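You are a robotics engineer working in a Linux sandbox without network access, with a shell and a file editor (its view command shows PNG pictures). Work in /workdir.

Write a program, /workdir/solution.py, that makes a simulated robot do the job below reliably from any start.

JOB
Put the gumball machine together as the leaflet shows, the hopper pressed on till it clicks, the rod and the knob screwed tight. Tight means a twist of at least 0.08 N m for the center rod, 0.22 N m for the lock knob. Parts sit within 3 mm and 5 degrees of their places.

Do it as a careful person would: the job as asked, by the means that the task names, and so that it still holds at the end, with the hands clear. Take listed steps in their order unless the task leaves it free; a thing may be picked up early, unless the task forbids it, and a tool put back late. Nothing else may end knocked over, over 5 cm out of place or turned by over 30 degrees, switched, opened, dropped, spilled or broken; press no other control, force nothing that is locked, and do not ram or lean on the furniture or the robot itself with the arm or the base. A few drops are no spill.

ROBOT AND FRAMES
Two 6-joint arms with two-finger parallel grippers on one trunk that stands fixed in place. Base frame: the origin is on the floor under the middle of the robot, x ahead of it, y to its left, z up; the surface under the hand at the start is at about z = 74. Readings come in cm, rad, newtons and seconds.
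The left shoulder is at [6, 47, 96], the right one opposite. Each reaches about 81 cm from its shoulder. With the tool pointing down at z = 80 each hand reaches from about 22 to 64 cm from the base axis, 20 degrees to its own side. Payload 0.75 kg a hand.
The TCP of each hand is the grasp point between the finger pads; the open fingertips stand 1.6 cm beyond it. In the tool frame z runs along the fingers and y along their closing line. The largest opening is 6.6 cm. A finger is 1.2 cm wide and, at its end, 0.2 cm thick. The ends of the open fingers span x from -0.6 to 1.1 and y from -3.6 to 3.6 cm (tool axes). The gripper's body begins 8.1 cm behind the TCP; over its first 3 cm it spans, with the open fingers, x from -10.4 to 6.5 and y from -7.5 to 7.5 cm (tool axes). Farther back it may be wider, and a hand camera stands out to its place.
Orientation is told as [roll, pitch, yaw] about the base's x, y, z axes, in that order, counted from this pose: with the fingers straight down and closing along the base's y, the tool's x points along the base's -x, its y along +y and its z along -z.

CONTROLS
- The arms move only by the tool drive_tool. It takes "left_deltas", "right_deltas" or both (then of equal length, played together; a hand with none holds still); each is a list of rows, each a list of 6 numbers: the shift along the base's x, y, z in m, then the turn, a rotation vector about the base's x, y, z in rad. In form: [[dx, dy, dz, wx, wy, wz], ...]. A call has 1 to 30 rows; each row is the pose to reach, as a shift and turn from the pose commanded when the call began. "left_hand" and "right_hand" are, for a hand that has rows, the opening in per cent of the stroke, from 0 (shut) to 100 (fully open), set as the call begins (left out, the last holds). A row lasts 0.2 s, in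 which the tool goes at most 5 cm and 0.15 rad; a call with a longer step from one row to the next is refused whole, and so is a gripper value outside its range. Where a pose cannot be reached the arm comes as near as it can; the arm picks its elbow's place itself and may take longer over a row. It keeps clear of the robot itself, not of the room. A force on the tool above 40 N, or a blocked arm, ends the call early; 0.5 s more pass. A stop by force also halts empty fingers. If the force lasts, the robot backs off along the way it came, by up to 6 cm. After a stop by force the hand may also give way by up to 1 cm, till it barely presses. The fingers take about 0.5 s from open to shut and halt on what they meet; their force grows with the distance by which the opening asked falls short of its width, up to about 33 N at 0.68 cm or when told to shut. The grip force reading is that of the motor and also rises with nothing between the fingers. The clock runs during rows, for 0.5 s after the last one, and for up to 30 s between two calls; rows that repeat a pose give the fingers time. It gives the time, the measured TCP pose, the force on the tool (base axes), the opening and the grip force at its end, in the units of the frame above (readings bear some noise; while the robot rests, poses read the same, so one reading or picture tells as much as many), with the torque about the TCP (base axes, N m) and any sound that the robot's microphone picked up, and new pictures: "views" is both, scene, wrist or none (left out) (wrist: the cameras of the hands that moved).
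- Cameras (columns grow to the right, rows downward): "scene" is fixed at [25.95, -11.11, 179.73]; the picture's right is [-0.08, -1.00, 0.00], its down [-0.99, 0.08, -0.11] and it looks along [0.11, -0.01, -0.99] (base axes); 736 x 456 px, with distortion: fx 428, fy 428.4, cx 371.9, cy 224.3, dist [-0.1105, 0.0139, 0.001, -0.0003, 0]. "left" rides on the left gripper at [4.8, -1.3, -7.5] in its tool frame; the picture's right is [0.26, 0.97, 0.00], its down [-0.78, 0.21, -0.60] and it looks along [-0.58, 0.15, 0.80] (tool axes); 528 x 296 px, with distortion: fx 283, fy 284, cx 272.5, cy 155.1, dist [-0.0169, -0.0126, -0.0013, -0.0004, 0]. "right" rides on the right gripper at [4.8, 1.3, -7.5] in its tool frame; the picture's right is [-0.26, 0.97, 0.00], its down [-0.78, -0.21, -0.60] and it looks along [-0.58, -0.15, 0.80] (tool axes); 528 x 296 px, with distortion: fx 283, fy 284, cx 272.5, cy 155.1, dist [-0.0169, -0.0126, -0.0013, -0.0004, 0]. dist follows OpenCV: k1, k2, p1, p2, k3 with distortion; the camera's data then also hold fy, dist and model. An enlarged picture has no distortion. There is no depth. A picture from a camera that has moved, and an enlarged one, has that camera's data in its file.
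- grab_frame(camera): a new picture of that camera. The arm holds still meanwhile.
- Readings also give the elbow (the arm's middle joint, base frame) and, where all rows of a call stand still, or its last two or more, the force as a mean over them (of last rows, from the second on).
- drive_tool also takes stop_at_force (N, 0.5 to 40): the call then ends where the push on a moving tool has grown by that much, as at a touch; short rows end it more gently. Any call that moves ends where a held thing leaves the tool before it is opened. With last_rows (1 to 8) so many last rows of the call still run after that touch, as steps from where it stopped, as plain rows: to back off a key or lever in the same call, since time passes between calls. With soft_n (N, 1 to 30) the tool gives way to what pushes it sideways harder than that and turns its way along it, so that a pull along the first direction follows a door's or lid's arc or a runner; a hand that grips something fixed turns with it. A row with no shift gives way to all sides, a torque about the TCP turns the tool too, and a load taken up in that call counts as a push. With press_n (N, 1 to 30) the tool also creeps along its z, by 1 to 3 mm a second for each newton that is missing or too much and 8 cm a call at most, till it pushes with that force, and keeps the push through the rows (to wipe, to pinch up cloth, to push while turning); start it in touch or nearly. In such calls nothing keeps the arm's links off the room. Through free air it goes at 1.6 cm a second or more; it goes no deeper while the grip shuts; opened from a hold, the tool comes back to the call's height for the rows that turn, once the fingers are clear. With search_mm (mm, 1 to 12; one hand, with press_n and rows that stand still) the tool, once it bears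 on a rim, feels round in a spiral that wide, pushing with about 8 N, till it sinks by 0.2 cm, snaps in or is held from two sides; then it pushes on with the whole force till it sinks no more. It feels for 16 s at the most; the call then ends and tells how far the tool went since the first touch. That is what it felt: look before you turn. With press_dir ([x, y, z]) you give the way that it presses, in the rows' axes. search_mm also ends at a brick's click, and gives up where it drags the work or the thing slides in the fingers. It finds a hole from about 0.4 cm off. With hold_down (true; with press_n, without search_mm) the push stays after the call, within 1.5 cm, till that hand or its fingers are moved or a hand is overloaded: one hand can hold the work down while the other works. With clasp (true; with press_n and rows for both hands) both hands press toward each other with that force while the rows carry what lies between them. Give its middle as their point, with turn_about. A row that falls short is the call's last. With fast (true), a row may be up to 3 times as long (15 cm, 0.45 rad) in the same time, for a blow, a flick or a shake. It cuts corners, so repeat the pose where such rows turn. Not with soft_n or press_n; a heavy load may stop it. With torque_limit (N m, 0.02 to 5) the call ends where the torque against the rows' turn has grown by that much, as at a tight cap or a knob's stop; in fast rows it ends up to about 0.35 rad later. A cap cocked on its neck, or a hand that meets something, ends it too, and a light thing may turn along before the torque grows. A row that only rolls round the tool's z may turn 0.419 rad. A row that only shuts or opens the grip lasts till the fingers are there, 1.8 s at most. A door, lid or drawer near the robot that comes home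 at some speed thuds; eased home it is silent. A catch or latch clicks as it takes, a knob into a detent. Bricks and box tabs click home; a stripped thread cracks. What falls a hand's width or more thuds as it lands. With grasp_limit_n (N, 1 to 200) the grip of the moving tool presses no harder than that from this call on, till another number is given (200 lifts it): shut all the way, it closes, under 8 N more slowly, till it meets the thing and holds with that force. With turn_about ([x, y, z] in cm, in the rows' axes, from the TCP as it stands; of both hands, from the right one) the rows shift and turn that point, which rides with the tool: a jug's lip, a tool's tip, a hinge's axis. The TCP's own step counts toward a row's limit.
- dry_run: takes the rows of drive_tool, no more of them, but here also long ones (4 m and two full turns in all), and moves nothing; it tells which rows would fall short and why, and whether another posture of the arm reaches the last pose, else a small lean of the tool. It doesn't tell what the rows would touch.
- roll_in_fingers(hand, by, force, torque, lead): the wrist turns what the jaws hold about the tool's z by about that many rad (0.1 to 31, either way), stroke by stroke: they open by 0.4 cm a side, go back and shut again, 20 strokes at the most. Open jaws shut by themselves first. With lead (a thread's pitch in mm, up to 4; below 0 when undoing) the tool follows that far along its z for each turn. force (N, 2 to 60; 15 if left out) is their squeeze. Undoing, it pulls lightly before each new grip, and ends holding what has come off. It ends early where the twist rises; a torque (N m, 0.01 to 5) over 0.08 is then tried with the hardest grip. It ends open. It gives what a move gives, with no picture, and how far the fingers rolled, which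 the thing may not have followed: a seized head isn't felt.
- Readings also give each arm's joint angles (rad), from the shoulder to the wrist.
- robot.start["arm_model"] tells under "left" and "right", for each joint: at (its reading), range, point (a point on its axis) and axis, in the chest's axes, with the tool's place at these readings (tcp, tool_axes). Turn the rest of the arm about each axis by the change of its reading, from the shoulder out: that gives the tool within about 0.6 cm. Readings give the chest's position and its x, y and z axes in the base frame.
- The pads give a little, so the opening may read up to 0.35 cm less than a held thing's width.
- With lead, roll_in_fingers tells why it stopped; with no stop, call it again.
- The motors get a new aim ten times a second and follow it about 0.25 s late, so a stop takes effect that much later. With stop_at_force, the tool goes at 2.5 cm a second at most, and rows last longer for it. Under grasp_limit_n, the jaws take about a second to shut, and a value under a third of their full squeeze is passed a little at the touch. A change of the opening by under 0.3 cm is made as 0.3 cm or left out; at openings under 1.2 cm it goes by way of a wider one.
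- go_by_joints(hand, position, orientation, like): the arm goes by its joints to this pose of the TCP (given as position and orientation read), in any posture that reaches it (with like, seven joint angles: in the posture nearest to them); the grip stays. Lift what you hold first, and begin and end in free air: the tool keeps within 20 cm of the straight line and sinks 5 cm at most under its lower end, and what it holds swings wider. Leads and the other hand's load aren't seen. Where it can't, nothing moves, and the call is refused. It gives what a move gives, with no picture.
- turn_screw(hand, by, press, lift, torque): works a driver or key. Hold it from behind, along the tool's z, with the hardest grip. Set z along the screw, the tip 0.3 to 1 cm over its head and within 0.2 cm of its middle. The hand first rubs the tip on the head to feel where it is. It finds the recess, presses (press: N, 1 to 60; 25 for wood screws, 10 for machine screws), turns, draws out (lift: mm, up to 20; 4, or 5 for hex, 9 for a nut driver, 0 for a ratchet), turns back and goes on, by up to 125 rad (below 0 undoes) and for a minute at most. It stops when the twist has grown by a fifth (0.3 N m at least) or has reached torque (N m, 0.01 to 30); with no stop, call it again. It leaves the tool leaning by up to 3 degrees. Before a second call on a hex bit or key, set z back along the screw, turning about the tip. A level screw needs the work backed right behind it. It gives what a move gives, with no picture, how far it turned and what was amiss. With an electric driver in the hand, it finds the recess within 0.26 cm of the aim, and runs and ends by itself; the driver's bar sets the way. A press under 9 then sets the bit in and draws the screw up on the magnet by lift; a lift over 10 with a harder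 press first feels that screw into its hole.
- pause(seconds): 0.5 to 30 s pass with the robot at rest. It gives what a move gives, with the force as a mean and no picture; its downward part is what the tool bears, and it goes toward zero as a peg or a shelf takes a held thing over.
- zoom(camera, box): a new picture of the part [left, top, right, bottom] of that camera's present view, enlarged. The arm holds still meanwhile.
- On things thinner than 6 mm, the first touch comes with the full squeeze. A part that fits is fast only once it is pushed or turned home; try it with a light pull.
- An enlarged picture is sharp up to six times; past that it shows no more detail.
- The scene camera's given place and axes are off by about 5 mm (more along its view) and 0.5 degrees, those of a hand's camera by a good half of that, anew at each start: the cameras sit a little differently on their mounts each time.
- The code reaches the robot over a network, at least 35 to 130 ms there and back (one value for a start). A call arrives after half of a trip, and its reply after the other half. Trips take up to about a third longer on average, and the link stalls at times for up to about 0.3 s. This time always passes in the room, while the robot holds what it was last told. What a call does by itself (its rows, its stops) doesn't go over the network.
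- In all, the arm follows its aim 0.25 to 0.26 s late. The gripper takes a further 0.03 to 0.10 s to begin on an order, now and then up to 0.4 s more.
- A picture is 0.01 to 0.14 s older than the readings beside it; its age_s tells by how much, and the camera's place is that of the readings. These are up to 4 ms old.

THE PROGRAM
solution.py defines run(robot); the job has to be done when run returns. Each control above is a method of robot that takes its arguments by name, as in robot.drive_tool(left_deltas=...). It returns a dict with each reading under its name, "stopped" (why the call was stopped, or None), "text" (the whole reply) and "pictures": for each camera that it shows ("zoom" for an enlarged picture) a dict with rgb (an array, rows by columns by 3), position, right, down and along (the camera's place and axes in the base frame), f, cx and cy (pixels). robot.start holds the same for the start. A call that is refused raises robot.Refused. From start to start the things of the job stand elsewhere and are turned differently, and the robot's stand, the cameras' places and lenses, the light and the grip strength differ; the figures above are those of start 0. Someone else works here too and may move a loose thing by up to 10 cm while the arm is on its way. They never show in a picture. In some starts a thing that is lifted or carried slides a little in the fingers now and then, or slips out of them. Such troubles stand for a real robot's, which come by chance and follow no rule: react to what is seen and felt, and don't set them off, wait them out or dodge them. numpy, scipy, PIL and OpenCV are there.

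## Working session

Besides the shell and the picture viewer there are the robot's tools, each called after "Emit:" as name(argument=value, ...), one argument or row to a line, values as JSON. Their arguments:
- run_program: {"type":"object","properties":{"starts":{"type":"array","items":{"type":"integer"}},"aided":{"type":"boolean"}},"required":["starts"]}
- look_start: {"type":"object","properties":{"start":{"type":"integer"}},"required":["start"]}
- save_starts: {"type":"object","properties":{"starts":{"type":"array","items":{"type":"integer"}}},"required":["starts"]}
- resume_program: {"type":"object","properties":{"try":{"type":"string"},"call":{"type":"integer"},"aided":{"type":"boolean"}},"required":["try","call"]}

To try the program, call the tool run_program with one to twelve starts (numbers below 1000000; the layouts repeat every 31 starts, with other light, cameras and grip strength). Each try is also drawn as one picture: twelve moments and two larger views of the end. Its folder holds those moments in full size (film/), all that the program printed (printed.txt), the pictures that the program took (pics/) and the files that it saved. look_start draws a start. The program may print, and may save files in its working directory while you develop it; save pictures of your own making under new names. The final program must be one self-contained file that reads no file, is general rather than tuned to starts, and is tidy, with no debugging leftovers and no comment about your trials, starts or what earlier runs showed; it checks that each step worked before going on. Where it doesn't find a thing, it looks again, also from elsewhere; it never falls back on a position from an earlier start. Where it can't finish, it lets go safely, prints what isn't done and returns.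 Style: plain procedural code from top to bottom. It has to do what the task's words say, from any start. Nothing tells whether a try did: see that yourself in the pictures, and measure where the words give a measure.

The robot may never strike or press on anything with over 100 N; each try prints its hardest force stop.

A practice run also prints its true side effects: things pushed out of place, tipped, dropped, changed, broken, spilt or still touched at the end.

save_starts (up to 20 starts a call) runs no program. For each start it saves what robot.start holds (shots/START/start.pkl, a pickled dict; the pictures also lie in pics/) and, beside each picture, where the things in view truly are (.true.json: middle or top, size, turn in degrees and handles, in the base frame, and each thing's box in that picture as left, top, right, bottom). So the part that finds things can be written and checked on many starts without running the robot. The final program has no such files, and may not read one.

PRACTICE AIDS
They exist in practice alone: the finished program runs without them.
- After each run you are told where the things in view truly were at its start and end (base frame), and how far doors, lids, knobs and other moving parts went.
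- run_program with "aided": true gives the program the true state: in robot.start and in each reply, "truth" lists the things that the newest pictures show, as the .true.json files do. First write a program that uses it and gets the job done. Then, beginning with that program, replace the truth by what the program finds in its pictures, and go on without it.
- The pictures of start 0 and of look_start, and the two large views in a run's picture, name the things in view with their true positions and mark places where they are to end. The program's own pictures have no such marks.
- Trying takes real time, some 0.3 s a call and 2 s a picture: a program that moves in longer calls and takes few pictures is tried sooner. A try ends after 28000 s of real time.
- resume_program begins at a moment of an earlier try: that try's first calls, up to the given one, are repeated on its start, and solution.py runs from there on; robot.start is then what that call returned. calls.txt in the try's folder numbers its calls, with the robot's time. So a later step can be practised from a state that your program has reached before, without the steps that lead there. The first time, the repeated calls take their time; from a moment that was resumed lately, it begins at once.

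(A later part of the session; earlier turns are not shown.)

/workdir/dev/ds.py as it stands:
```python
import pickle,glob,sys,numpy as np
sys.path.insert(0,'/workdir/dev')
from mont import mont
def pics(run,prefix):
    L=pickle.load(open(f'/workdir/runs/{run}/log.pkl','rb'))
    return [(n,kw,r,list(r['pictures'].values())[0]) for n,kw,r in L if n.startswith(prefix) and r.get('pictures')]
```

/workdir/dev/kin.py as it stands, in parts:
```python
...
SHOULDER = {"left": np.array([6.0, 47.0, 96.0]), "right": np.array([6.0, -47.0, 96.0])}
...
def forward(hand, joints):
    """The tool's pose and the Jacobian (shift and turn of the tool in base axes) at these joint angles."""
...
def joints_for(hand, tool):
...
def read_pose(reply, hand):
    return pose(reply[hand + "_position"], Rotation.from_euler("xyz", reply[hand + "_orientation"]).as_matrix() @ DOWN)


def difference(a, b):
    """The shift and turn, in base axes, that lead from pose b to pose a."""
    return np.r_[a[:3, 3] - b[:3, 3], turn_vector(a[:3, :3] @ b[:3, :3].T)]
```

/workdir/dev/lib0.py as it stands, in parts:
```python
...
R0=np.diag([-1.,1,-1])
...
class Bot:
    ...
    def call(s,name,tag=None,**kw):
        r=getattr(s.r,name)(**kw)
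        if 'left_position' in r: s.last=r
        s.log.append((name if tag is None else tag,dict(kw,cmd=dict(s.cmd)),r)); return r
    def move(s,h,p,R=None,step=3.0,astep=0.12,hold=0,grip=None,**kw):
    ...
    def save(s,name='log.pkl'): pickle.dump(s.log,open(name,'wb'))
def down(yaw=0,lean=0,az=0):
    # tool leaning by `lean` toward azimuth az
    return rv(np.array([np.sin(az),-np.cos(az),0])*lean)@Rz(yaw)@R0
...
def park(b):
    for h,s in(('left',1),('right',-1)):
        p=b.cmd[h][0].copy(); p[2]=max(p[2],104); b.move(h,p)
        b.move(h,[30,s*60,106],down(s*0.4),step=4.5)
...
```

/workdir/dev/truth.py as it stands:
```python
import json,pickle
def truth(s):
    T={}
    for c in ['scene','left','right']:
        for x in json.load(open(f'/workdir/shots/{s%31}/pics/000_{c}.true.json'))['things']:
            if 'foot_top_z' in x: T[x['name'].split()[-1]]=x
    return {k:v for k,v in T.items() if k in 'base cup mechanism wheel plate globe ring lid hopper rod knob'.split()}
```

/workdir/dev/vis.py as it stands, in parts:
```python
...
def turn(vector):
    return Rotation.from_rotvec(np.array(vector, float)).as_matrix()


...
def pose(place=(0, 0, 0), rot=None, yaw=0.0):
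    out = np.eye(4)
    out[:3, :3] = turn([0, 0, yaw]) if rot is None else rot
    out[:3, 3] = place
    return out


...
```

View /tmp/a.png

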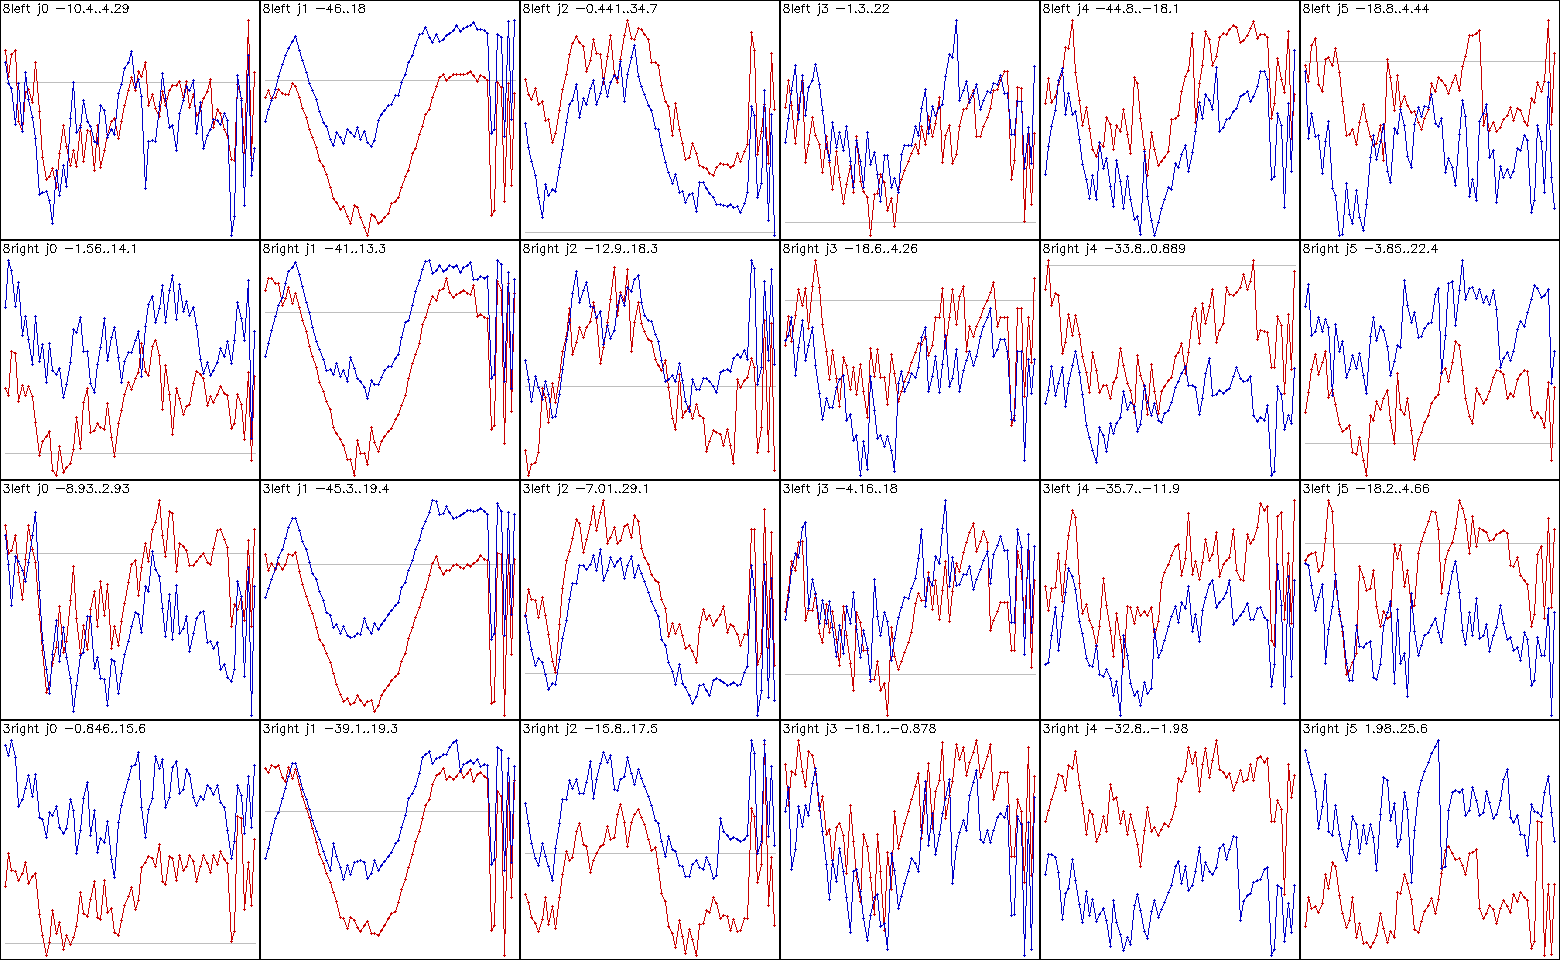

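```bash
cd /workdir/dev; cat > an4b.py <<'E'
from cal import *
from kin import *
np.set_printoptions(precision=1,linewidth=250)
for s in (8,3):
  L=[x for x in pickle.load(open(glob.glob(f'/workdir/runs/007_start{s}/log.pkl')[0],'rb')) if x[0]=='sweep']; n=len(L)//2
  for h in('right',):
    qc=np.array([joints_for(h,pose(*kw['cmd'][h])) for _,kw,r in L]); q=np.array([joints_for(h,read_pose(r,h)) for _,kw,r in L])
    print('cmd',1000*np.diff(qc[24:69,0]))
    for j in range(6): print(j,1000*np.diff(q[24:69,j]))
    print(np.diff([r['clock'] for _,_,r in L])[:10])
E
python3 an4b.py
```

```text
cmd [ -3.  -3.  -3.  -3.  -3.  -3.  -3.  -3.  -3.   1.   1.   1.   1.   1.   1.   3.   3.   3.   3.   3.   3.   3.   3.   3.   3.   3.   3.   1.   1.   1.   1.   1.   1.   1.   1.   1.   1.   1.   1.   0.   0. -70.   0.  70.]
0 [  0.2  -3.1  -3.5  -2.7  -2.8  -4.9  -0.6  -1.5  -5.4   0.   -0.2   0.1   1.5   0.2   0.6   0.9   5.1   3.3   0.9   2.5   4.1   6.9  -0.2   5.1   5.9  -0.3   3.8   2.1   0.4   0.9  -0.6   0.2   1.2   1.3   2.9   0.4   1.4   0.4   0.4   0.5   0.1
 -67.6  -0.4  67.9]
1 [ -3.2   1.  -11.7   0.2  -3.   -0.1 -12.4   0.7  -0.7  -1.5  -0.3  -0.3   0.3  -1.3  -0.1   0.5   0.7  -1.5  -0.8   0.7   0.3  -1.8   1.4  -0.5   1.1   4.    0.5   0.5  -1.5   4.5   2.3   0.2   0.5   0.4   1.9   1.1  -1.3   9.    0.4   0.8   0.3
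 -41.8  -1.2  33.7]
2 [ -0.4  -1.6   9.9  -0.4   4.2  -1.5  14.8  -1.1   0.1   2.    0.1   0.2  -0.7   1.6  -0.2  -2.2  -4.5   0.9   1.6  -1.4 -10.9   3.2  -4.   -3.6  -1.4  -4.9  -1.5  -0.5   3.7  -2.4  -2.7  -0.7  -0.8   0.7  -3.3   1.2   1.7 -13.2   0.1  -1.   -0.4
  67.3   1.3 -57.6]
3 [-10.4  -0.   -5.9   0.   -3.1  -0.1  -8.4  -1.   -0.   -0.1   0.    0.    0.   -0.1   0.    3.    2.2   5.    1.9   0.    3.   -0.1   9.3  -0.2  -0.    6.7   0.    0.    7.9  -1.7   2.1   0.    0.    0.    0.2   0.2  -0.1   5.8   0.   -0.    0.
 -58.5  -1.   58.6]
4 [ -2.    0.6 -12.2   0.2  -1.1   1.5 -11.2   1.4   0.5  -2.5   0.2   0.2   0.5  -2.4   0.3   1.7   7.8  -0.5  -2.8   1.8   8.6  -3.3   6.2   0.1   0.3  11.6   1.   -0.   -4.8   2.    1.2   0.5   0.3  -1.1   3.4  -0.4  -2.4  13.8  -0.5   0.2   0.2
 -64.3  -0.   61.8]
5 [  0.6  -0.1 -11.5   1.3  -2.4  -4.9   1.    0.6  -5.4   0.1  -0.2   0.1  -0.5   0.3   0.6   0.3   2.5   4.6   0.6   0.5   3.5   6.    6.5   5.1   3.9  -1.2   3.7   2.1   0.4   0.1  -0.8   0.2   1.2   1.3   3.9   0.4   1.4  -1.1   0.4  -0.5   0.2
 -65.2   0.8  69.4]
[0.7 0.8 0.8 0.7 0.8 0.8 0.8 0.8 0.8 0.7]
cmd [ -3.  -3.  -3.  -3.  -3.  -3.  -3.  -3.  -3.   1.   1.   1.   1.   1.   1.   3.   3.   3.   3.   3.   3.   3.   3.   3.   3.   3.   3.   1.   1.   1.   1.   1.   1.   1.   1.   1.   1.   1.   1.   0.   0. -70.   0.  70.]
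0 [ -4.3  -4.4  -0.2  -2.9  -6.   -0.5  -3.3  -1.2  -2.7  -0.2  -0.2   0.4   0.3   2.6   0.3   0.5   2.6   2.5   3.1   3.6   1.4   5.8   3.2   0.9   3.1   4.7   1.1   2.1   0.8   0.2   1.4   2.5  -0.2   0.2   1.6   1.6  -0.3   1.7   0.    0.6   0.3
 -64.   -0.8  61.2]
1 [ -6.1  -2.1  -1.1  -1.8  -4.7  -4.1   0.3  -3.   -2.5  -0.3  -0.3  -0.9  -0.6   0.5  -1.5  -0.4   0.3  -0.4  -0.5  -0.5   0.4  -0.5  -0.6   1.4  -1.2   0.6   2.4  -0.3   4.    0.2   1.9   0.2  -0.8   2.8   0.1  -0.1   4.1  -0.8   0.5   1.    0.7
 -28.8  -1.3  33.5]
2 [  5.    2.7  -0.6   1.5   5.7   6.7  -0.8   1.8   2.2   0.1   0.1   1.4   0.6  -1.4   2.3   0.8  -1.8   1.   -2.   -0.8  -7.1  -0.5  -0.4  -6.6  -1.5  -0.6  -7.8  -1.2  -3.   -0.7  -3.3  -0.    1.2  -1.4  -0.9   1.2  -2.8   0.9  -1.1  -1.9  -0.
  53.    1.3 -59.8]
3 [ -0.5  -0.1  -9.4  -0.1   1.7  -9.3  -0.   -9.2  -0.1   0.    0.    0.    0.   -0.   -0.1   8.2   0.    0.    8.2   0.    2.1  -0.1   9.1   1.1   1.9   0.    4.2   0.    3.2   0.    0.1   0.    4.    0.3   0.    0.    5.4  -0.1  -0.    0.    0.
 -63.3   0.   65.4]
4 [ -5.9  -0.6  -1.    0.2  -8.2  -6.4   0.5  -3.7  -1.9   0.2   0.2   1.5  -0.   -1.   -2.9   3.4   1.5  -0.5   5.4   1.4   8.7  -0.9   0.7   7.2   0.6   0.    7.2   1.5   1.8   0.5   3.4  -0.2  -0.7   2.6   0.7  -1.1   3.3  -2.1   0.6   0.9  -0.6
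 -60.9  -0.1  67. ]
5 [ -4.2  -2.4  -7.9  -2.9  -5.1  -2.   -1.3   0.3  -2.6  -0.2  -0.2   0.3   0.3   2.7  -0.6   0.1   0.5   2.6   3.8   3.6   2.9   3.8   3.9   0.7   2.9   2.7   9.6   2.1   0.4   0.2   1.4   2.5  -0.7   0.2   1.6   1.6  -0.9   1.7   0.    0.6   0.3
 -64.7  -0.8  56.8]
[0.7 0.8 0.7 0.8 0.7 0.8 1.  0.7 0.8 0.7]
```

```bash
cd /workdir/dev; cat > an4b.py <<'E'
from cal import *
from kin import *
np.set_printoptions(precision=1,linewidth=250)
s=8;h='right'
L=[x for x in pickle.load(open(glob.glob(f'/workdir/runs/007_start{s}/log.pkl')[0],'rb')) if x[0]=='sweep']; n=len(L)//2
q=np.array([r[h+'_joint angles'] for _,kw,r in L])[:,[0,1,3,4,5,6]]
for j in range(6): print(j,np.round(1000*np.diff(q[24:65,j])).astype(int))
d=np.array([difference(read_pose(r,h),forward(h,qq)[0]) for qq,(_,_,r) in zip(q*[1,1,1,1,1,1],L)])
print(d.mean(0)*[10,10,10,1000,1000,1000],d[:70].std(0)*[10,10,10,1000,1000,1000])
p=np.array([r[h+'_position'] for _,kw,r in L]); pc=np.array([kw['cmd'][h][0] for _,kw,r in L])
for j in range(3): print(np.diff(p[24:65,j])*10); print('   c',np.diff(pc[24:65,j])*10)
print(1000*np.diff(np.array([r[h+'_orientation'] for _,kw,r in L])[24:65],axis=0).T.round(3))
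E
python3 an4b.py
```

```text
0 [ 0 -3 -3 -2 -4 -3 -2 -2 -5  0  0  0  2  0  2  0  5  2  1  4  3  7  0  5  6  0  5  2  0  0  0  0  1  2  2  0  2  0  0  1]
1 [ -4   0  -9   0  -3  -2 -12   0   0   0   0  -2   0   0   0   0  -2   0   0   0   0   0   0   0   0   6   0   0   0   3   4   0   0   0   1   2   0   7   2   0]
2 [  0  -2   7   0   5   0  14   0   0   0   0   2   0   0   0   0  -4  -2   0   0  -8  -2  -2  -3   0  -5   0   0   0   0  -6   0   0  -1   0   0   0 -13   0  -1]
3 [-10   0  -5   0  -6   0  -7  -1   0   0   0   0   0   0   0   3   2   5   2   0   3   0   9   0   0   5   0   0   9   0   0   2   0   0   0   0   0   5   0   0]
4 [ -2   0 -11   0  -1   0  -9   0   0  -2   0   0   0  -2   0   0   7   2   0   0   7   0   4   0   1  11   0   0  -2   0   2   2   0   0   0   0   0  12   0   0]
5 [ 0 -2 -9  0 -1 -6  0  0 -5  0  0  0  2  0  0  0  3  4  0  2  1  7  7  6  3  0  4  1  0  0  0  0  2  0  4  0  1  0  0  0]
[-0.3 -0.1  0.3  0.5 -0.6 -0.9] [0.3 0.2 0.4 1.  1.  0.9]
[ 1.7  1.2  1.9  0.9  0.7  1.6  0.2  0.6  1.6  0.   0.  -0.1 -0.4  0.  -0.2 -0.5 -2.2 -1.8 -0.4 -0.8 -1.  -2.3 -1.4 -1.  -1.7 -1.6 -1.1 -0.6 -1.2  0.1  0.2  0.  -0.3 -0.4 -0.9 -0.3 -0.4 -0.6 -0.1  0. ]
   c [ 1.3  1.2  1.2  1.2  1.2  1.2  1.2  1.2  1.2 -0.4 -0.4 -0.4 -0.4 -0.4 -0.4 -1.2 -1.2 -1.2 -1.2 -1.2 -1.2 -1.3 -1.3 -1.3 -1.3 -1.3 -1.3 -0.4 -0.4 -0.4 -0.4 -0.4 -0.4 -0.4 -0.4 -0.4 -0.4 -0.4 -0.4  0. ]
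[-1.1 -0.9 -2.1 -0.9 -2.  -1.7 -2.4 -0.7 -2.   0.  -0.1  0.   0.6  0.1  0.2  0.9  1.8  1.8  0.7  0.9  2.5  2.3  1.1  2.3  2.2  0.1  1.4  0.8  1.3  0.2  0.4  0.1  0.5  0.5  1.1  0.   0.5  1.3  0.2  0.3]
   c [-1.6 -1.6 -1.6 -1.6 -1.6 -1.6 -1.6 -1.6 -1.6  0.5  0.5  0.5  0.5  0.5  0.5  1.6  1.6  1.6  1.6  1.6  1.6  1.6  1.6  1.6  1.6  1.6  1.6  0.5  0.5  0.5  0.5  0.5  0.5  0.5  0.5  0.5  0.5  0.5  0.5  0. ]
[ 1.6  0.   2.6  0.   0.2  0.5  1.5  0.   0.3  0.1  0.1  0.1  0.1  0.1  0.1  0.4  1.   0.4 -0.1  0.1  3.1 -0.1  0.5  1.3 -0.1 -0.4  0.2 -0.1 -0.4 -1.4 -0.3  0.1  0.  -0.4  0.1 -0.9  0.1 -0.3 -0.2 -0.1]
   c [ 0.5  0.5  0.5  0.5  0.5  0.5  0.5  0.5  0.5 -0.2 -0.2 -0.2 -0.2 -0.2 -0.2 -0.5 -0.5 -0.5 -0.5 -0.5 -0.5 -0.5 -0.5 -0.5 -0.5 -0.5 -0.5 -0.2 -0.2 -0.2 -0.2 -0.2 -0.2 -0.2 -0.2 -0.2 -0.2 -0.2 -0.2  0. ]
[[-10.   0.  -5.   0.  -3.   0.  -8.  -1.   0.   0.   0.   0.   0.   0.   0.   3.   2.   5.   2.   0.   3.   0.   9.   0.   0.   6.   0.   0.   8.  -2.   2.   0.   0.   0.   0.   0.   0.   5.   0.   0.]
 [ -6.   0. -14.   0.   0.   0.  -9.   1.   0.  -2.   0.   0.   0.  -2.   0.   0.   4.  -1.  -2.   1.  -2.  -2.   4.  -4.   0.  11.   0.   0.  -2.   4.   1.   0.   0.   0.   2.   2.  -2.  10.   0.   0.]
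 [  1.  -3.   9.  -4.   0.   0.   0.  -2.   0.   0.   0.   0.   2.   0.   0.   0.   2.  -2.   0.   2.   0.   1.  -8.   0.   2.   0.   0.   0.  -1.   1.   0.   0.   0.   0.  -1.   0.   0.   1.   0.   1.]]
```

```bash
cd /workdir; cat > dev/e5.py <<'E'
def run(robot):
    b=Bot(robot); rng=np.random.default_rng(0)
    for h in b.cmd: b.cmd[h]=(b.cmd[h][0],R0)
    park(b)
    base={'left':pose([42,14,94],down(-.7)),'right':pose([40,-14,97],down(.7))}
    for h in base: b.move(h,base[h][:3,3],base[h][:3,:3])
    for mode in range(6):
        bias={h:np.zeros(6) for h in base}
        for k in range(14):
            kw={}; tg={}
            for h in base:
                T=pose(np.r_[rng.normal(size=2)*.1,0])@base[h]; tg[h]=T
                q=joints_for(h,T)+bias[h]; up=joints_for(h,pose([0,0,2])@T)-joints_for(h,T)
                s=np.where(np.abs(up)>1e-3,np.sign(up),1)
                side=np.array([.015,0,0,-.03,0,.03]); allb=s*np.array([.015,.05,.03,.03,.03,.03])
                if mode==0: path=[q+up+side]*2+[q+up]*2+[q+up*.5,q]
                if mode==1: path=[q+up+side]*2+[q]
                if mode==2: path=[q+up+side]*2+[q+(up+side)*a for a in(.75,.5,.25,0)]
                if mode==3: path=[q+allb]*3+[q]
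                if mode==4: path=[q+allb*a for a in (1,1,-.7,-.7,.45,.45,-.25,-.25,.12,0)]
                if mode==5: path=[q+allb]*3+[q+allb*a for a in (.6,.3,.1,0)]
                rows=[difference(forward(h,x)[0],pose(*b.cmd[h]))*[.01,.01,.01,1,1,1] for x in path]
                kw[h+'_deltas']=[list(x) for x in rows]; E=forward(h,q)[0]; b.cmd[h]=(E[:3,3],E[:3,:3])
            r=b.call('drive_tool',tag='m%d'%mode,**kw); b.log[-1][1]['tg']=tg
            if k<2:
                for h in base: bias[h]+=joints_for(h,tg[h])-joints_for(h,read_pose(r,h))
    b.save()
E
cat dev/vis.py dev/kin.py dev/lib0.py dev/e5.py | grep -v "^from vis" > solution.py
```

```text
(no output)
```

Emit:
run_program(
  starts=[8,3],
)

```text
start 8: the program crashed; ended at 101 s after 63 calls; force stops 0; side effects: none; picture: runs/008_start8/film.png
truly, at the start (base frame, cm): machine base middle [46.7, -16.3, 78.5], turned -91.0 degrees; coin cup middle [35.6, -6.9, 75.9], turned -178.0 degrees; coin mechanism middle [29.0, 11.3, 76.2], turned -101.0 degrees; candy wheel middle [63.8, -5.4, 75.2], turned -75.0 degrees; brush plate middle [53.9, 8.7, 74.8], turned 17.0 degrees; globe middle [56.4, -44.5, 78.8], turned 139.0 degrees; sealing ring middle [32.3, -23.5, 74.6], turned -44.0 degrees; machine lid middle [39.2, -41.7, 75.5], turned 56.0 degrees; hopper middle [41.8, 9.2, 76.5], turned 164.0 degrees; center rod middle [58.3, -27.5, 79.9], turned 90.0 degrees; lock knob middle [60.7, -13.8, 75.0], turned -14.0 degrees
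truly, at the end (base frame, cm): machine base middle [46.7, -16.3, 78.5], turned -91.0 degrees; coin cup middle [35.6, -6.9, 75.9], turned -178.0 degrees; coin mechanism middle [29.0, 11.3, 76.2], turned -101.0 degrees; candy wheel middle [63.8, -5.4, 75.2], turned -75.0 degrees; brush plate middle [53.9, 8.7, 74.8], turned 17.0 degrees; globe middle [56.4, -44.5, 78.8], turned 139.0 degrees; sealing ring middle [32.3, -23.5, 74.6], turned -44.0 degrees; machine lid middle [39.2, -41.7, 75.5], turned 56.0 degrees; hopper middle [41.8, 9.2, 76.5], turned 164.0 degrees; center rod middle [58.3, -27.5, 79.9], turned 90.0 degrees; lock knob middle [60.7, -13.8, 75.0], turned -14.0 degrees; green tray middle [51.6, 44.5, 75.4], turned -90.0 degrees; price flag middle [68.8, 39.0, 78.8], turned -90.0 degrees; gumball machine leaflet middle [80.5, -12.8, 87.3], turned -88.0 degrees
Traceback (most recent call last):
  File "solution.py", line 347, in run
    r=b.call('drive_tool',tag='m%d'%mode,**kw); b.log[-1][1]['tg']=tg
  File "solution.py", line 279, in call
    r=getattr(s.r,name)(**kw)
Refused: row 3 steps farther than a row can; nothing moved

start 3: the program crashed; ended at 100 s after 63 calls; force stops 0; side effects: none; picture: runs/008_start3/film.png
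truly, at the start (base frame, cm): machine base middle [48.0, -11.3, 78.5], turned 25.0 degrees; coin cup middle [32.9, -10.2, 75.9], turned 50.0 degrees; coin mechanism middle [31.7, 3.6, 76.2], turned -15.0 degrees; candy wheel middle [63.4, -1.6, 75.2], turned 83.0 degrees; brush plate middle [60.6, 12.7, 74.8], turned 21.0 degrees; globe middle [57.6, -39.5, 78.8], turned 2.0 degrees; sealing ring middle [35.2, -28.7, 74.6], turned 126.0 degrees; machine lid middle [42.7, -45.9, 75.5], turned -1.0 degrees; hopper middle [46.8, 5.9, 76.5], turned 70.0 degrees; center rod middle [58.3, -27.5, 79.9], turned 90.0 degrees; lock knob middle [63.6, -17.0, 75.0], turned -56.0 degrees
truly, at the end (base frame, cm): machine base middle [48.0, -11.3, 78.5], turned 25.0 degrees; coin cup middle [32.9, -10.2, 75.9], turned 50.0 degrees; coin mechanism middle [31.7, 3.6, 76.2], turned -15.0 degrees; candy wheel middle [63.4, -1.6, 75.2], turned 83.0 degrees; brush plate middle [60.6, 12.7, 74.8], turned 21.0 degrees; globe middle [57.6, -39.5, 78.8], turned 2.0 degrees; sealing ring middle [35.2, -28.7, 74.6], turned 126.0 degrees; machine lid middle [42.7, -45.9, 75.5], turned -1.0 degrees; hopper middle [46.8, 5.9, 76.5], turned 70.0 degrees; center rod middle [58.3, -27.5, 79.9], turned 90.0 degrees; lock knob middle [63.6, -17.0, 75.0], turned -56.0 degrees; green tray middle [51.6, 44.5, 75.4], turned -90.0 degrees; price flag middle [68.8, 39.0, 78.8], turned -90.0 degrees; gumball machine leaflet middle [80.8, -9.6, 87.3], turned -96.0 degrees
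Traceback (most recent call last):
  File "solution.py", line 347, in run
    r=b.call('drive_tool',tag='m%d'%mode,**kw); b.log[-1][1]['tg']=tg
  File "solution.py", line 279, in call
    r=getattr(s.r,name)(**kw)
Refused: row 3 steps farther than a row can; nothing moved
```

```bash
cd /workdir/dev; cat > an5.py <<'E'
from cal import *
from kin import *
for m in range(6):
  for s in (8,3):
    L=[x for x in pickle.load(open(glob.glob(f'/workdir/runs/008_start{s}/log.pkl')[0],'rb')) if x[0]=='m%d'%m][2:]
    for h in('left','right'):
        d=np.array([difference(read_pose(r,h),kw['tg'][h]) for _,kw,r in L]); a=np.arctan2(*(L[0][1]['tg'][h][:2,3]-SHOULDER[h][:2])[::-1])
        e=d[:,:3]@turn([0,0,a])*10
        dq=np.array([joints_for(h,read_pose(r,h))-joints_for(h,kw['tg'][h]) for _,kw,r in L])
        print(m,s,h,'rad/tan/z sd',e.std(0),'mean',e.mean(0),'q sd',dq.std(0)*1000)
E
python3 an5.py
```

```text
Traceback (most recent call last):
  File "/workdir/dev/an5.py", line 5, in <module>
    L=[x for x in pickle.load(open(glob.glob(f'/workdir/runs/008_start{s}/log.pkl')[0],'rb')) if x[0]=='m%d'%m][2:]
                                   ~~~~~~~~~~~~~~~~~~~~~~~~~~~~~~~~~~~~~~~~~~~~~~~~^^^
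IndexError: list index out of range
```

```bash
cd /workdir; sed -i "s/(1,1,-.7,-.7,.45,.45,-.25,-.25,.12,0)/(.6,.6,-.45,-.45,.3,.3,-.2,-.2,.1,0)/; s/r=b.call('drive_tool',tag='m%d'%mode,\*\*kw)/r=b.call('drive_tool',tag='m%d'%mode,fast=True,**kw)/" dev/e5.py; cat dev/vis.py dev/kin.py dev/lib0.py dev/e5.py | grep -v "^from vis" > solution.py; sed -i 's/for s in (8,3)/for s in (8,)/; s/008_start/009_start/' dev/an5.py
```

```text
(no output)
```

Emit:
run_program(
  starts=[8],
)

```text
start 8: the program ran to its end; ended at 166 s after 90 calls; force stops 0; side effects: none; picture: runs/009_start8/film.png
truly, at the start (base frame, cm): machine base middle [46.7, -16.3, 78.5], turned -91.0 degrees; coin cup middle [35.6, -6.9, 75.9], turned -178.0 degrees; coin mechanism middle [29.0, 11.3, 76.2], turned -101.0 degrees; candy wheel middle [63.8, -5.4, 75.2], turned -75.0 degrees; brush plate middle [53.9, 8.7, 74.8], turned 17.0 degrees; globe middle [56.4, -44.5, 78.8], turned 139.0 degrees; sealing ring middle [32.3, -23.5, 74.6], turned -44.0 degrees; machine lid middle [39.2, -41.7, 75.5], turned 56.0 degrees; hopper middle [41.8, 9.2, 76.5], turned 164.0 degrees; center rod middle [58.3, -27.5, 79.9], turned 90.0 degrees; lock knob middle [60.7, -13.8, 75.0], turned -14.0 degrees
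truly, at the end (base frame, cm): machine base middle [46.7, -16.3, 78.5], turned -91.0 degrees; coin cup middle [35.6, -6.9, 75.9], turned -178.0 degrees; coin mechanism middle [29.0, 11.3, 76.2], turned -101.0 degrees; candy wheel middle [63.8, -5.4, 75.2], turned -75.0 degrees; brush plate middle [53.9, 8.7, 74.8], turned 17.0 degrees; globe middle [56.4, -44.5, 78.8], turned 139.0 degrees; sealing ring middle [32.3, -23.5, 74.6], turned -44.0 degrees; machine lid middle [39.2, -41.7, 75.5], turned 56.0 degrees; hopper middle [41.8, 9.2, 76.5], turned 164.0 degrees; center rod middle [58.3, -27.5, 79.9], turned 90.0 degrees; lock knob middle [60.7, -13.8, 75.0], turned -14.0 degrees; green tray middle [51.6, 44.5, 75.4], turned -90.0 degrees; price flag middle [68.8, 39.0, 78.8], turned -90.0 degrees; gumball machine leaflet middle [80.5, -12.8, 87.3], turned -88.0 degrees
```

```bash
cd /workdir/dev; python3 an5.py
```

```text
0 8 left rad/tan/z sd [0.92 0.53 1.92] mean [ 0.81 -0.48 -0.73] q sd [1.28 3.58 4.99 1.14 2.5  1.48]
0 8 right rad/tan/z sd [0.86 0.61 2.79] mean [ 1.07  0.66 -0.53] q sd [1.65 4.8  6.52 2.08 4.64 2.03]
1 8 left rad/tan/z sd [0.72 0.88 3.21] mean [ 1.34 -0.42 -0.31] q sd [2.51 5.39 4.38 2.36 4.16 3.28]
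1 8 right rad/tan/z sd [1.23 1.53 2.35] mean [ 2.46 -2.67  4.54] q sd [ 3.53  4.04 10.92  2.33  7.4   3.43]
2 8 left rad/tan/z sd [0.72 0.59 1.65] mean [-0.02  1.06 -2.69] q sd [1.4  3.01 5.41 2.61 3.49 1.85]
2 8 right rad/tan/z sd [0.6  0.7  2.08] mean [-0.61  0.09 -6.04] q sd [1.46 2.66 4.93 1.44 3.84 2.96]
3 8 left rad/tan/z sd [1.38 1.47 1.94] mean [ 1.91 -1.4   1.58] q sd [ 3.11  6.07 10.63  0.99  8.03  3.52]
3 8 right rad/tan/z sd [1.61 1.67 1.42] mean [ 0.35  2.34 -2.52] q sd [3.42 5.81 9.23 1.49 5.14 4.08]
4 8 left rad/tan/z sd [1.18 0.85 1.03] mean [ 2.56 -1.79  1.54] q sd [1.79 4.93 6.14 1.94 2.59 2.88]
4 8 right rad/tan/z sd [0.54 0.81 2.18] mean [-1.7  -0.94 -0.99] q sd [1.77 3.88 4.59 1.54 4.16 1.95]
5 8 left rad/tan/z sd [0.53 0.52 0.67] mean [ 0.09  0.45 -0.28] q sd [1.2  2.24 3.5  1.99 2.81 2.55]
5 8 right rad/tan/z sd [0.63 0.73 0.57] mean [ 0.43  0.59 -1.76] q sd [1.66 2.42 3.49 1.99 2.21 1.93]
```

```bash
cd /workdir && ls -la . dev runs | head -100 && wc -l dev/*.py
```

```text
.:
total 48
drwxr-xr-x  7 agent agent  4096 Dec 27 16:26 .
drwxr-xr-x 22 root  root   4096 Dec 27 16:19 ..
drwxr-xr-x  2 agent agent  4096 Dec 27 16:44 dev
drwxr-xr-x  2 agent agent  4096 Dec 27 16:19 pics
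drwxr-xr-x 15 agent agent  4096 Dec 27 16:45 runs
drwxr-xr-x 33 agent agent  4096 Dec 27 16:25 shots
-rw-r--r--  1 agent agent 17277 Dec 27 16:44 solution.py
drwxr-xr-x  3 agent agent  4096 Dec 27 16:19 start0

dev:
total 104
drwxr-xr-x 2 agent agent  4096 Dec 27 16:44 .
drwxr-xr-x 7 agent agent  4096 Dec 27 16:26 ..
-rw-r--r-- 1 agent agent  1403 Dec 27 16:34 P.json
-rw-r--r-- 1 agent agent   946 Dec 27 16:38 an3.py
-rw-r--r-- 1 agent agent  1074 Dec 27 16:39 an3b.py
-rw-r--r-- 1 agent agent  1450 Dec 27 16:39 an3c.py
-rw-r--r-- 1 agent agent   496 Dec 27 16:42 an4.py
-rw-r--r-- 1 agent agent   820 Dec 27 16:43 an4b.py
-rw-r--r-- 1 agent agent   571 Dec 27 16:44 an5.py
-rw-r--r-- 1 agent agent  3531 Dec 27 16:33 cal.py
-rw-r--r-- 1 agent agent   290 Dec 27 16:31 ds.py
-rw-r--r-- 1 agent agent   919 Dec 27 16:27 e1.py
-rw-r--r-- 1 agent agent  1171 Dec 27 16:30 e2.py
-rw-r--r-- 1 agent agent  1528 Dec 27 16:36 e3.py
-rw-r--r-- 1 agent agent   827 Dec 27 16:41 e4.py
-rw-r--r-- 1 agent agent  1563 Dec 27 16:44 e5.py
-rw-r--r-- 1 agent agent  1861 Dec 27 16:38 kin.py
-rw-r--r-- 1 agent agent  3016 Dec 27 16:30 lib0.py
-rw-r--r-- 1 agent agent   730 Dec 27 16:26 mont.py
-rw-r--r-- 1 agent agent   822 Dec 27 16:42 plot.py
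-rw-r--r-- 1 agent agent  3158 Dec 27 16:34 shapefit.py
-rw-r--r-- 1 agent agent  4094 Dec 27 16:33 shapes.py
-rw-r--r-- 1 agent agent   353 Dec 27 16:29 truth.py
-rw-r--r-- 1 agent agent 10855 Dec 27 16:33 vis.py

runs:
total 60
drwxr-xr-x 15 agent agent 4096 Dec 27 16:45 .
drwxr-xr-x  7 agent agent 4096 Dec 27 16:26 ..
drwxr-xr-x  4 agent agent 4096 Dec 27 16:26 003_start1
drwxr-xr-x  4 agent agent 4096 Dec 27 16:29 004_start1
drwxr-xr-x  4 agent agent 4096 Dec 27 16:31 005_start0
drwxr-xr-x  4 agent agent 4096 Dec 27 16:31 005_start5
drwxr-xr-x  4 agent agent 4096 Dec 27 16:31 005_start7
drwxr-xr-x  4 agent agent 4096 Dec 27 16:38 006_start0
drwxr-xr-x  4 agent agent 4096 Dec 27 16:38 006_start5
drwxr-xr-x  4 agent agent 4096 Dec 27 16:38 006_start8
drwxr-xr-x  4 agent agent 4096 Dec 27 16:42 007_start3
drwxr-xr-x  4 agent agent 4096 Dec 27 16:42 007_start8
drwxr-xr-x  4 agent agent 4096 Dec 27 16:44 008_start3
drwxr-xr-x  4 agent agent 4096 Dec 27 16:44 008_start8
drwxr-xr-x  4 agent agent 4096 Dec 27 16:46 009_start8
   15 dev/an3.py
   18 dev/an3b.py
   26 dev/an3c.py
   10 dev/an4.py
   12 dev/an4b.py
   10 dev/an5.py
   69 dev/cal.py
    6 dev/ds.py
   25 dev/e1.py
   23 dev/e2.py
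   26 dev/e3.py
   15 dev/e4.py
   27 dev/e5.py
   36 dev/kin.py
   60 dev/lib0.py
   15 dev/mont.py
   11 dev/plot.py
   53 dev/shapefit.py
   57 dev/shapes.py
    7 dev/truth.py
  228 dev/vis.py
  749 total
```

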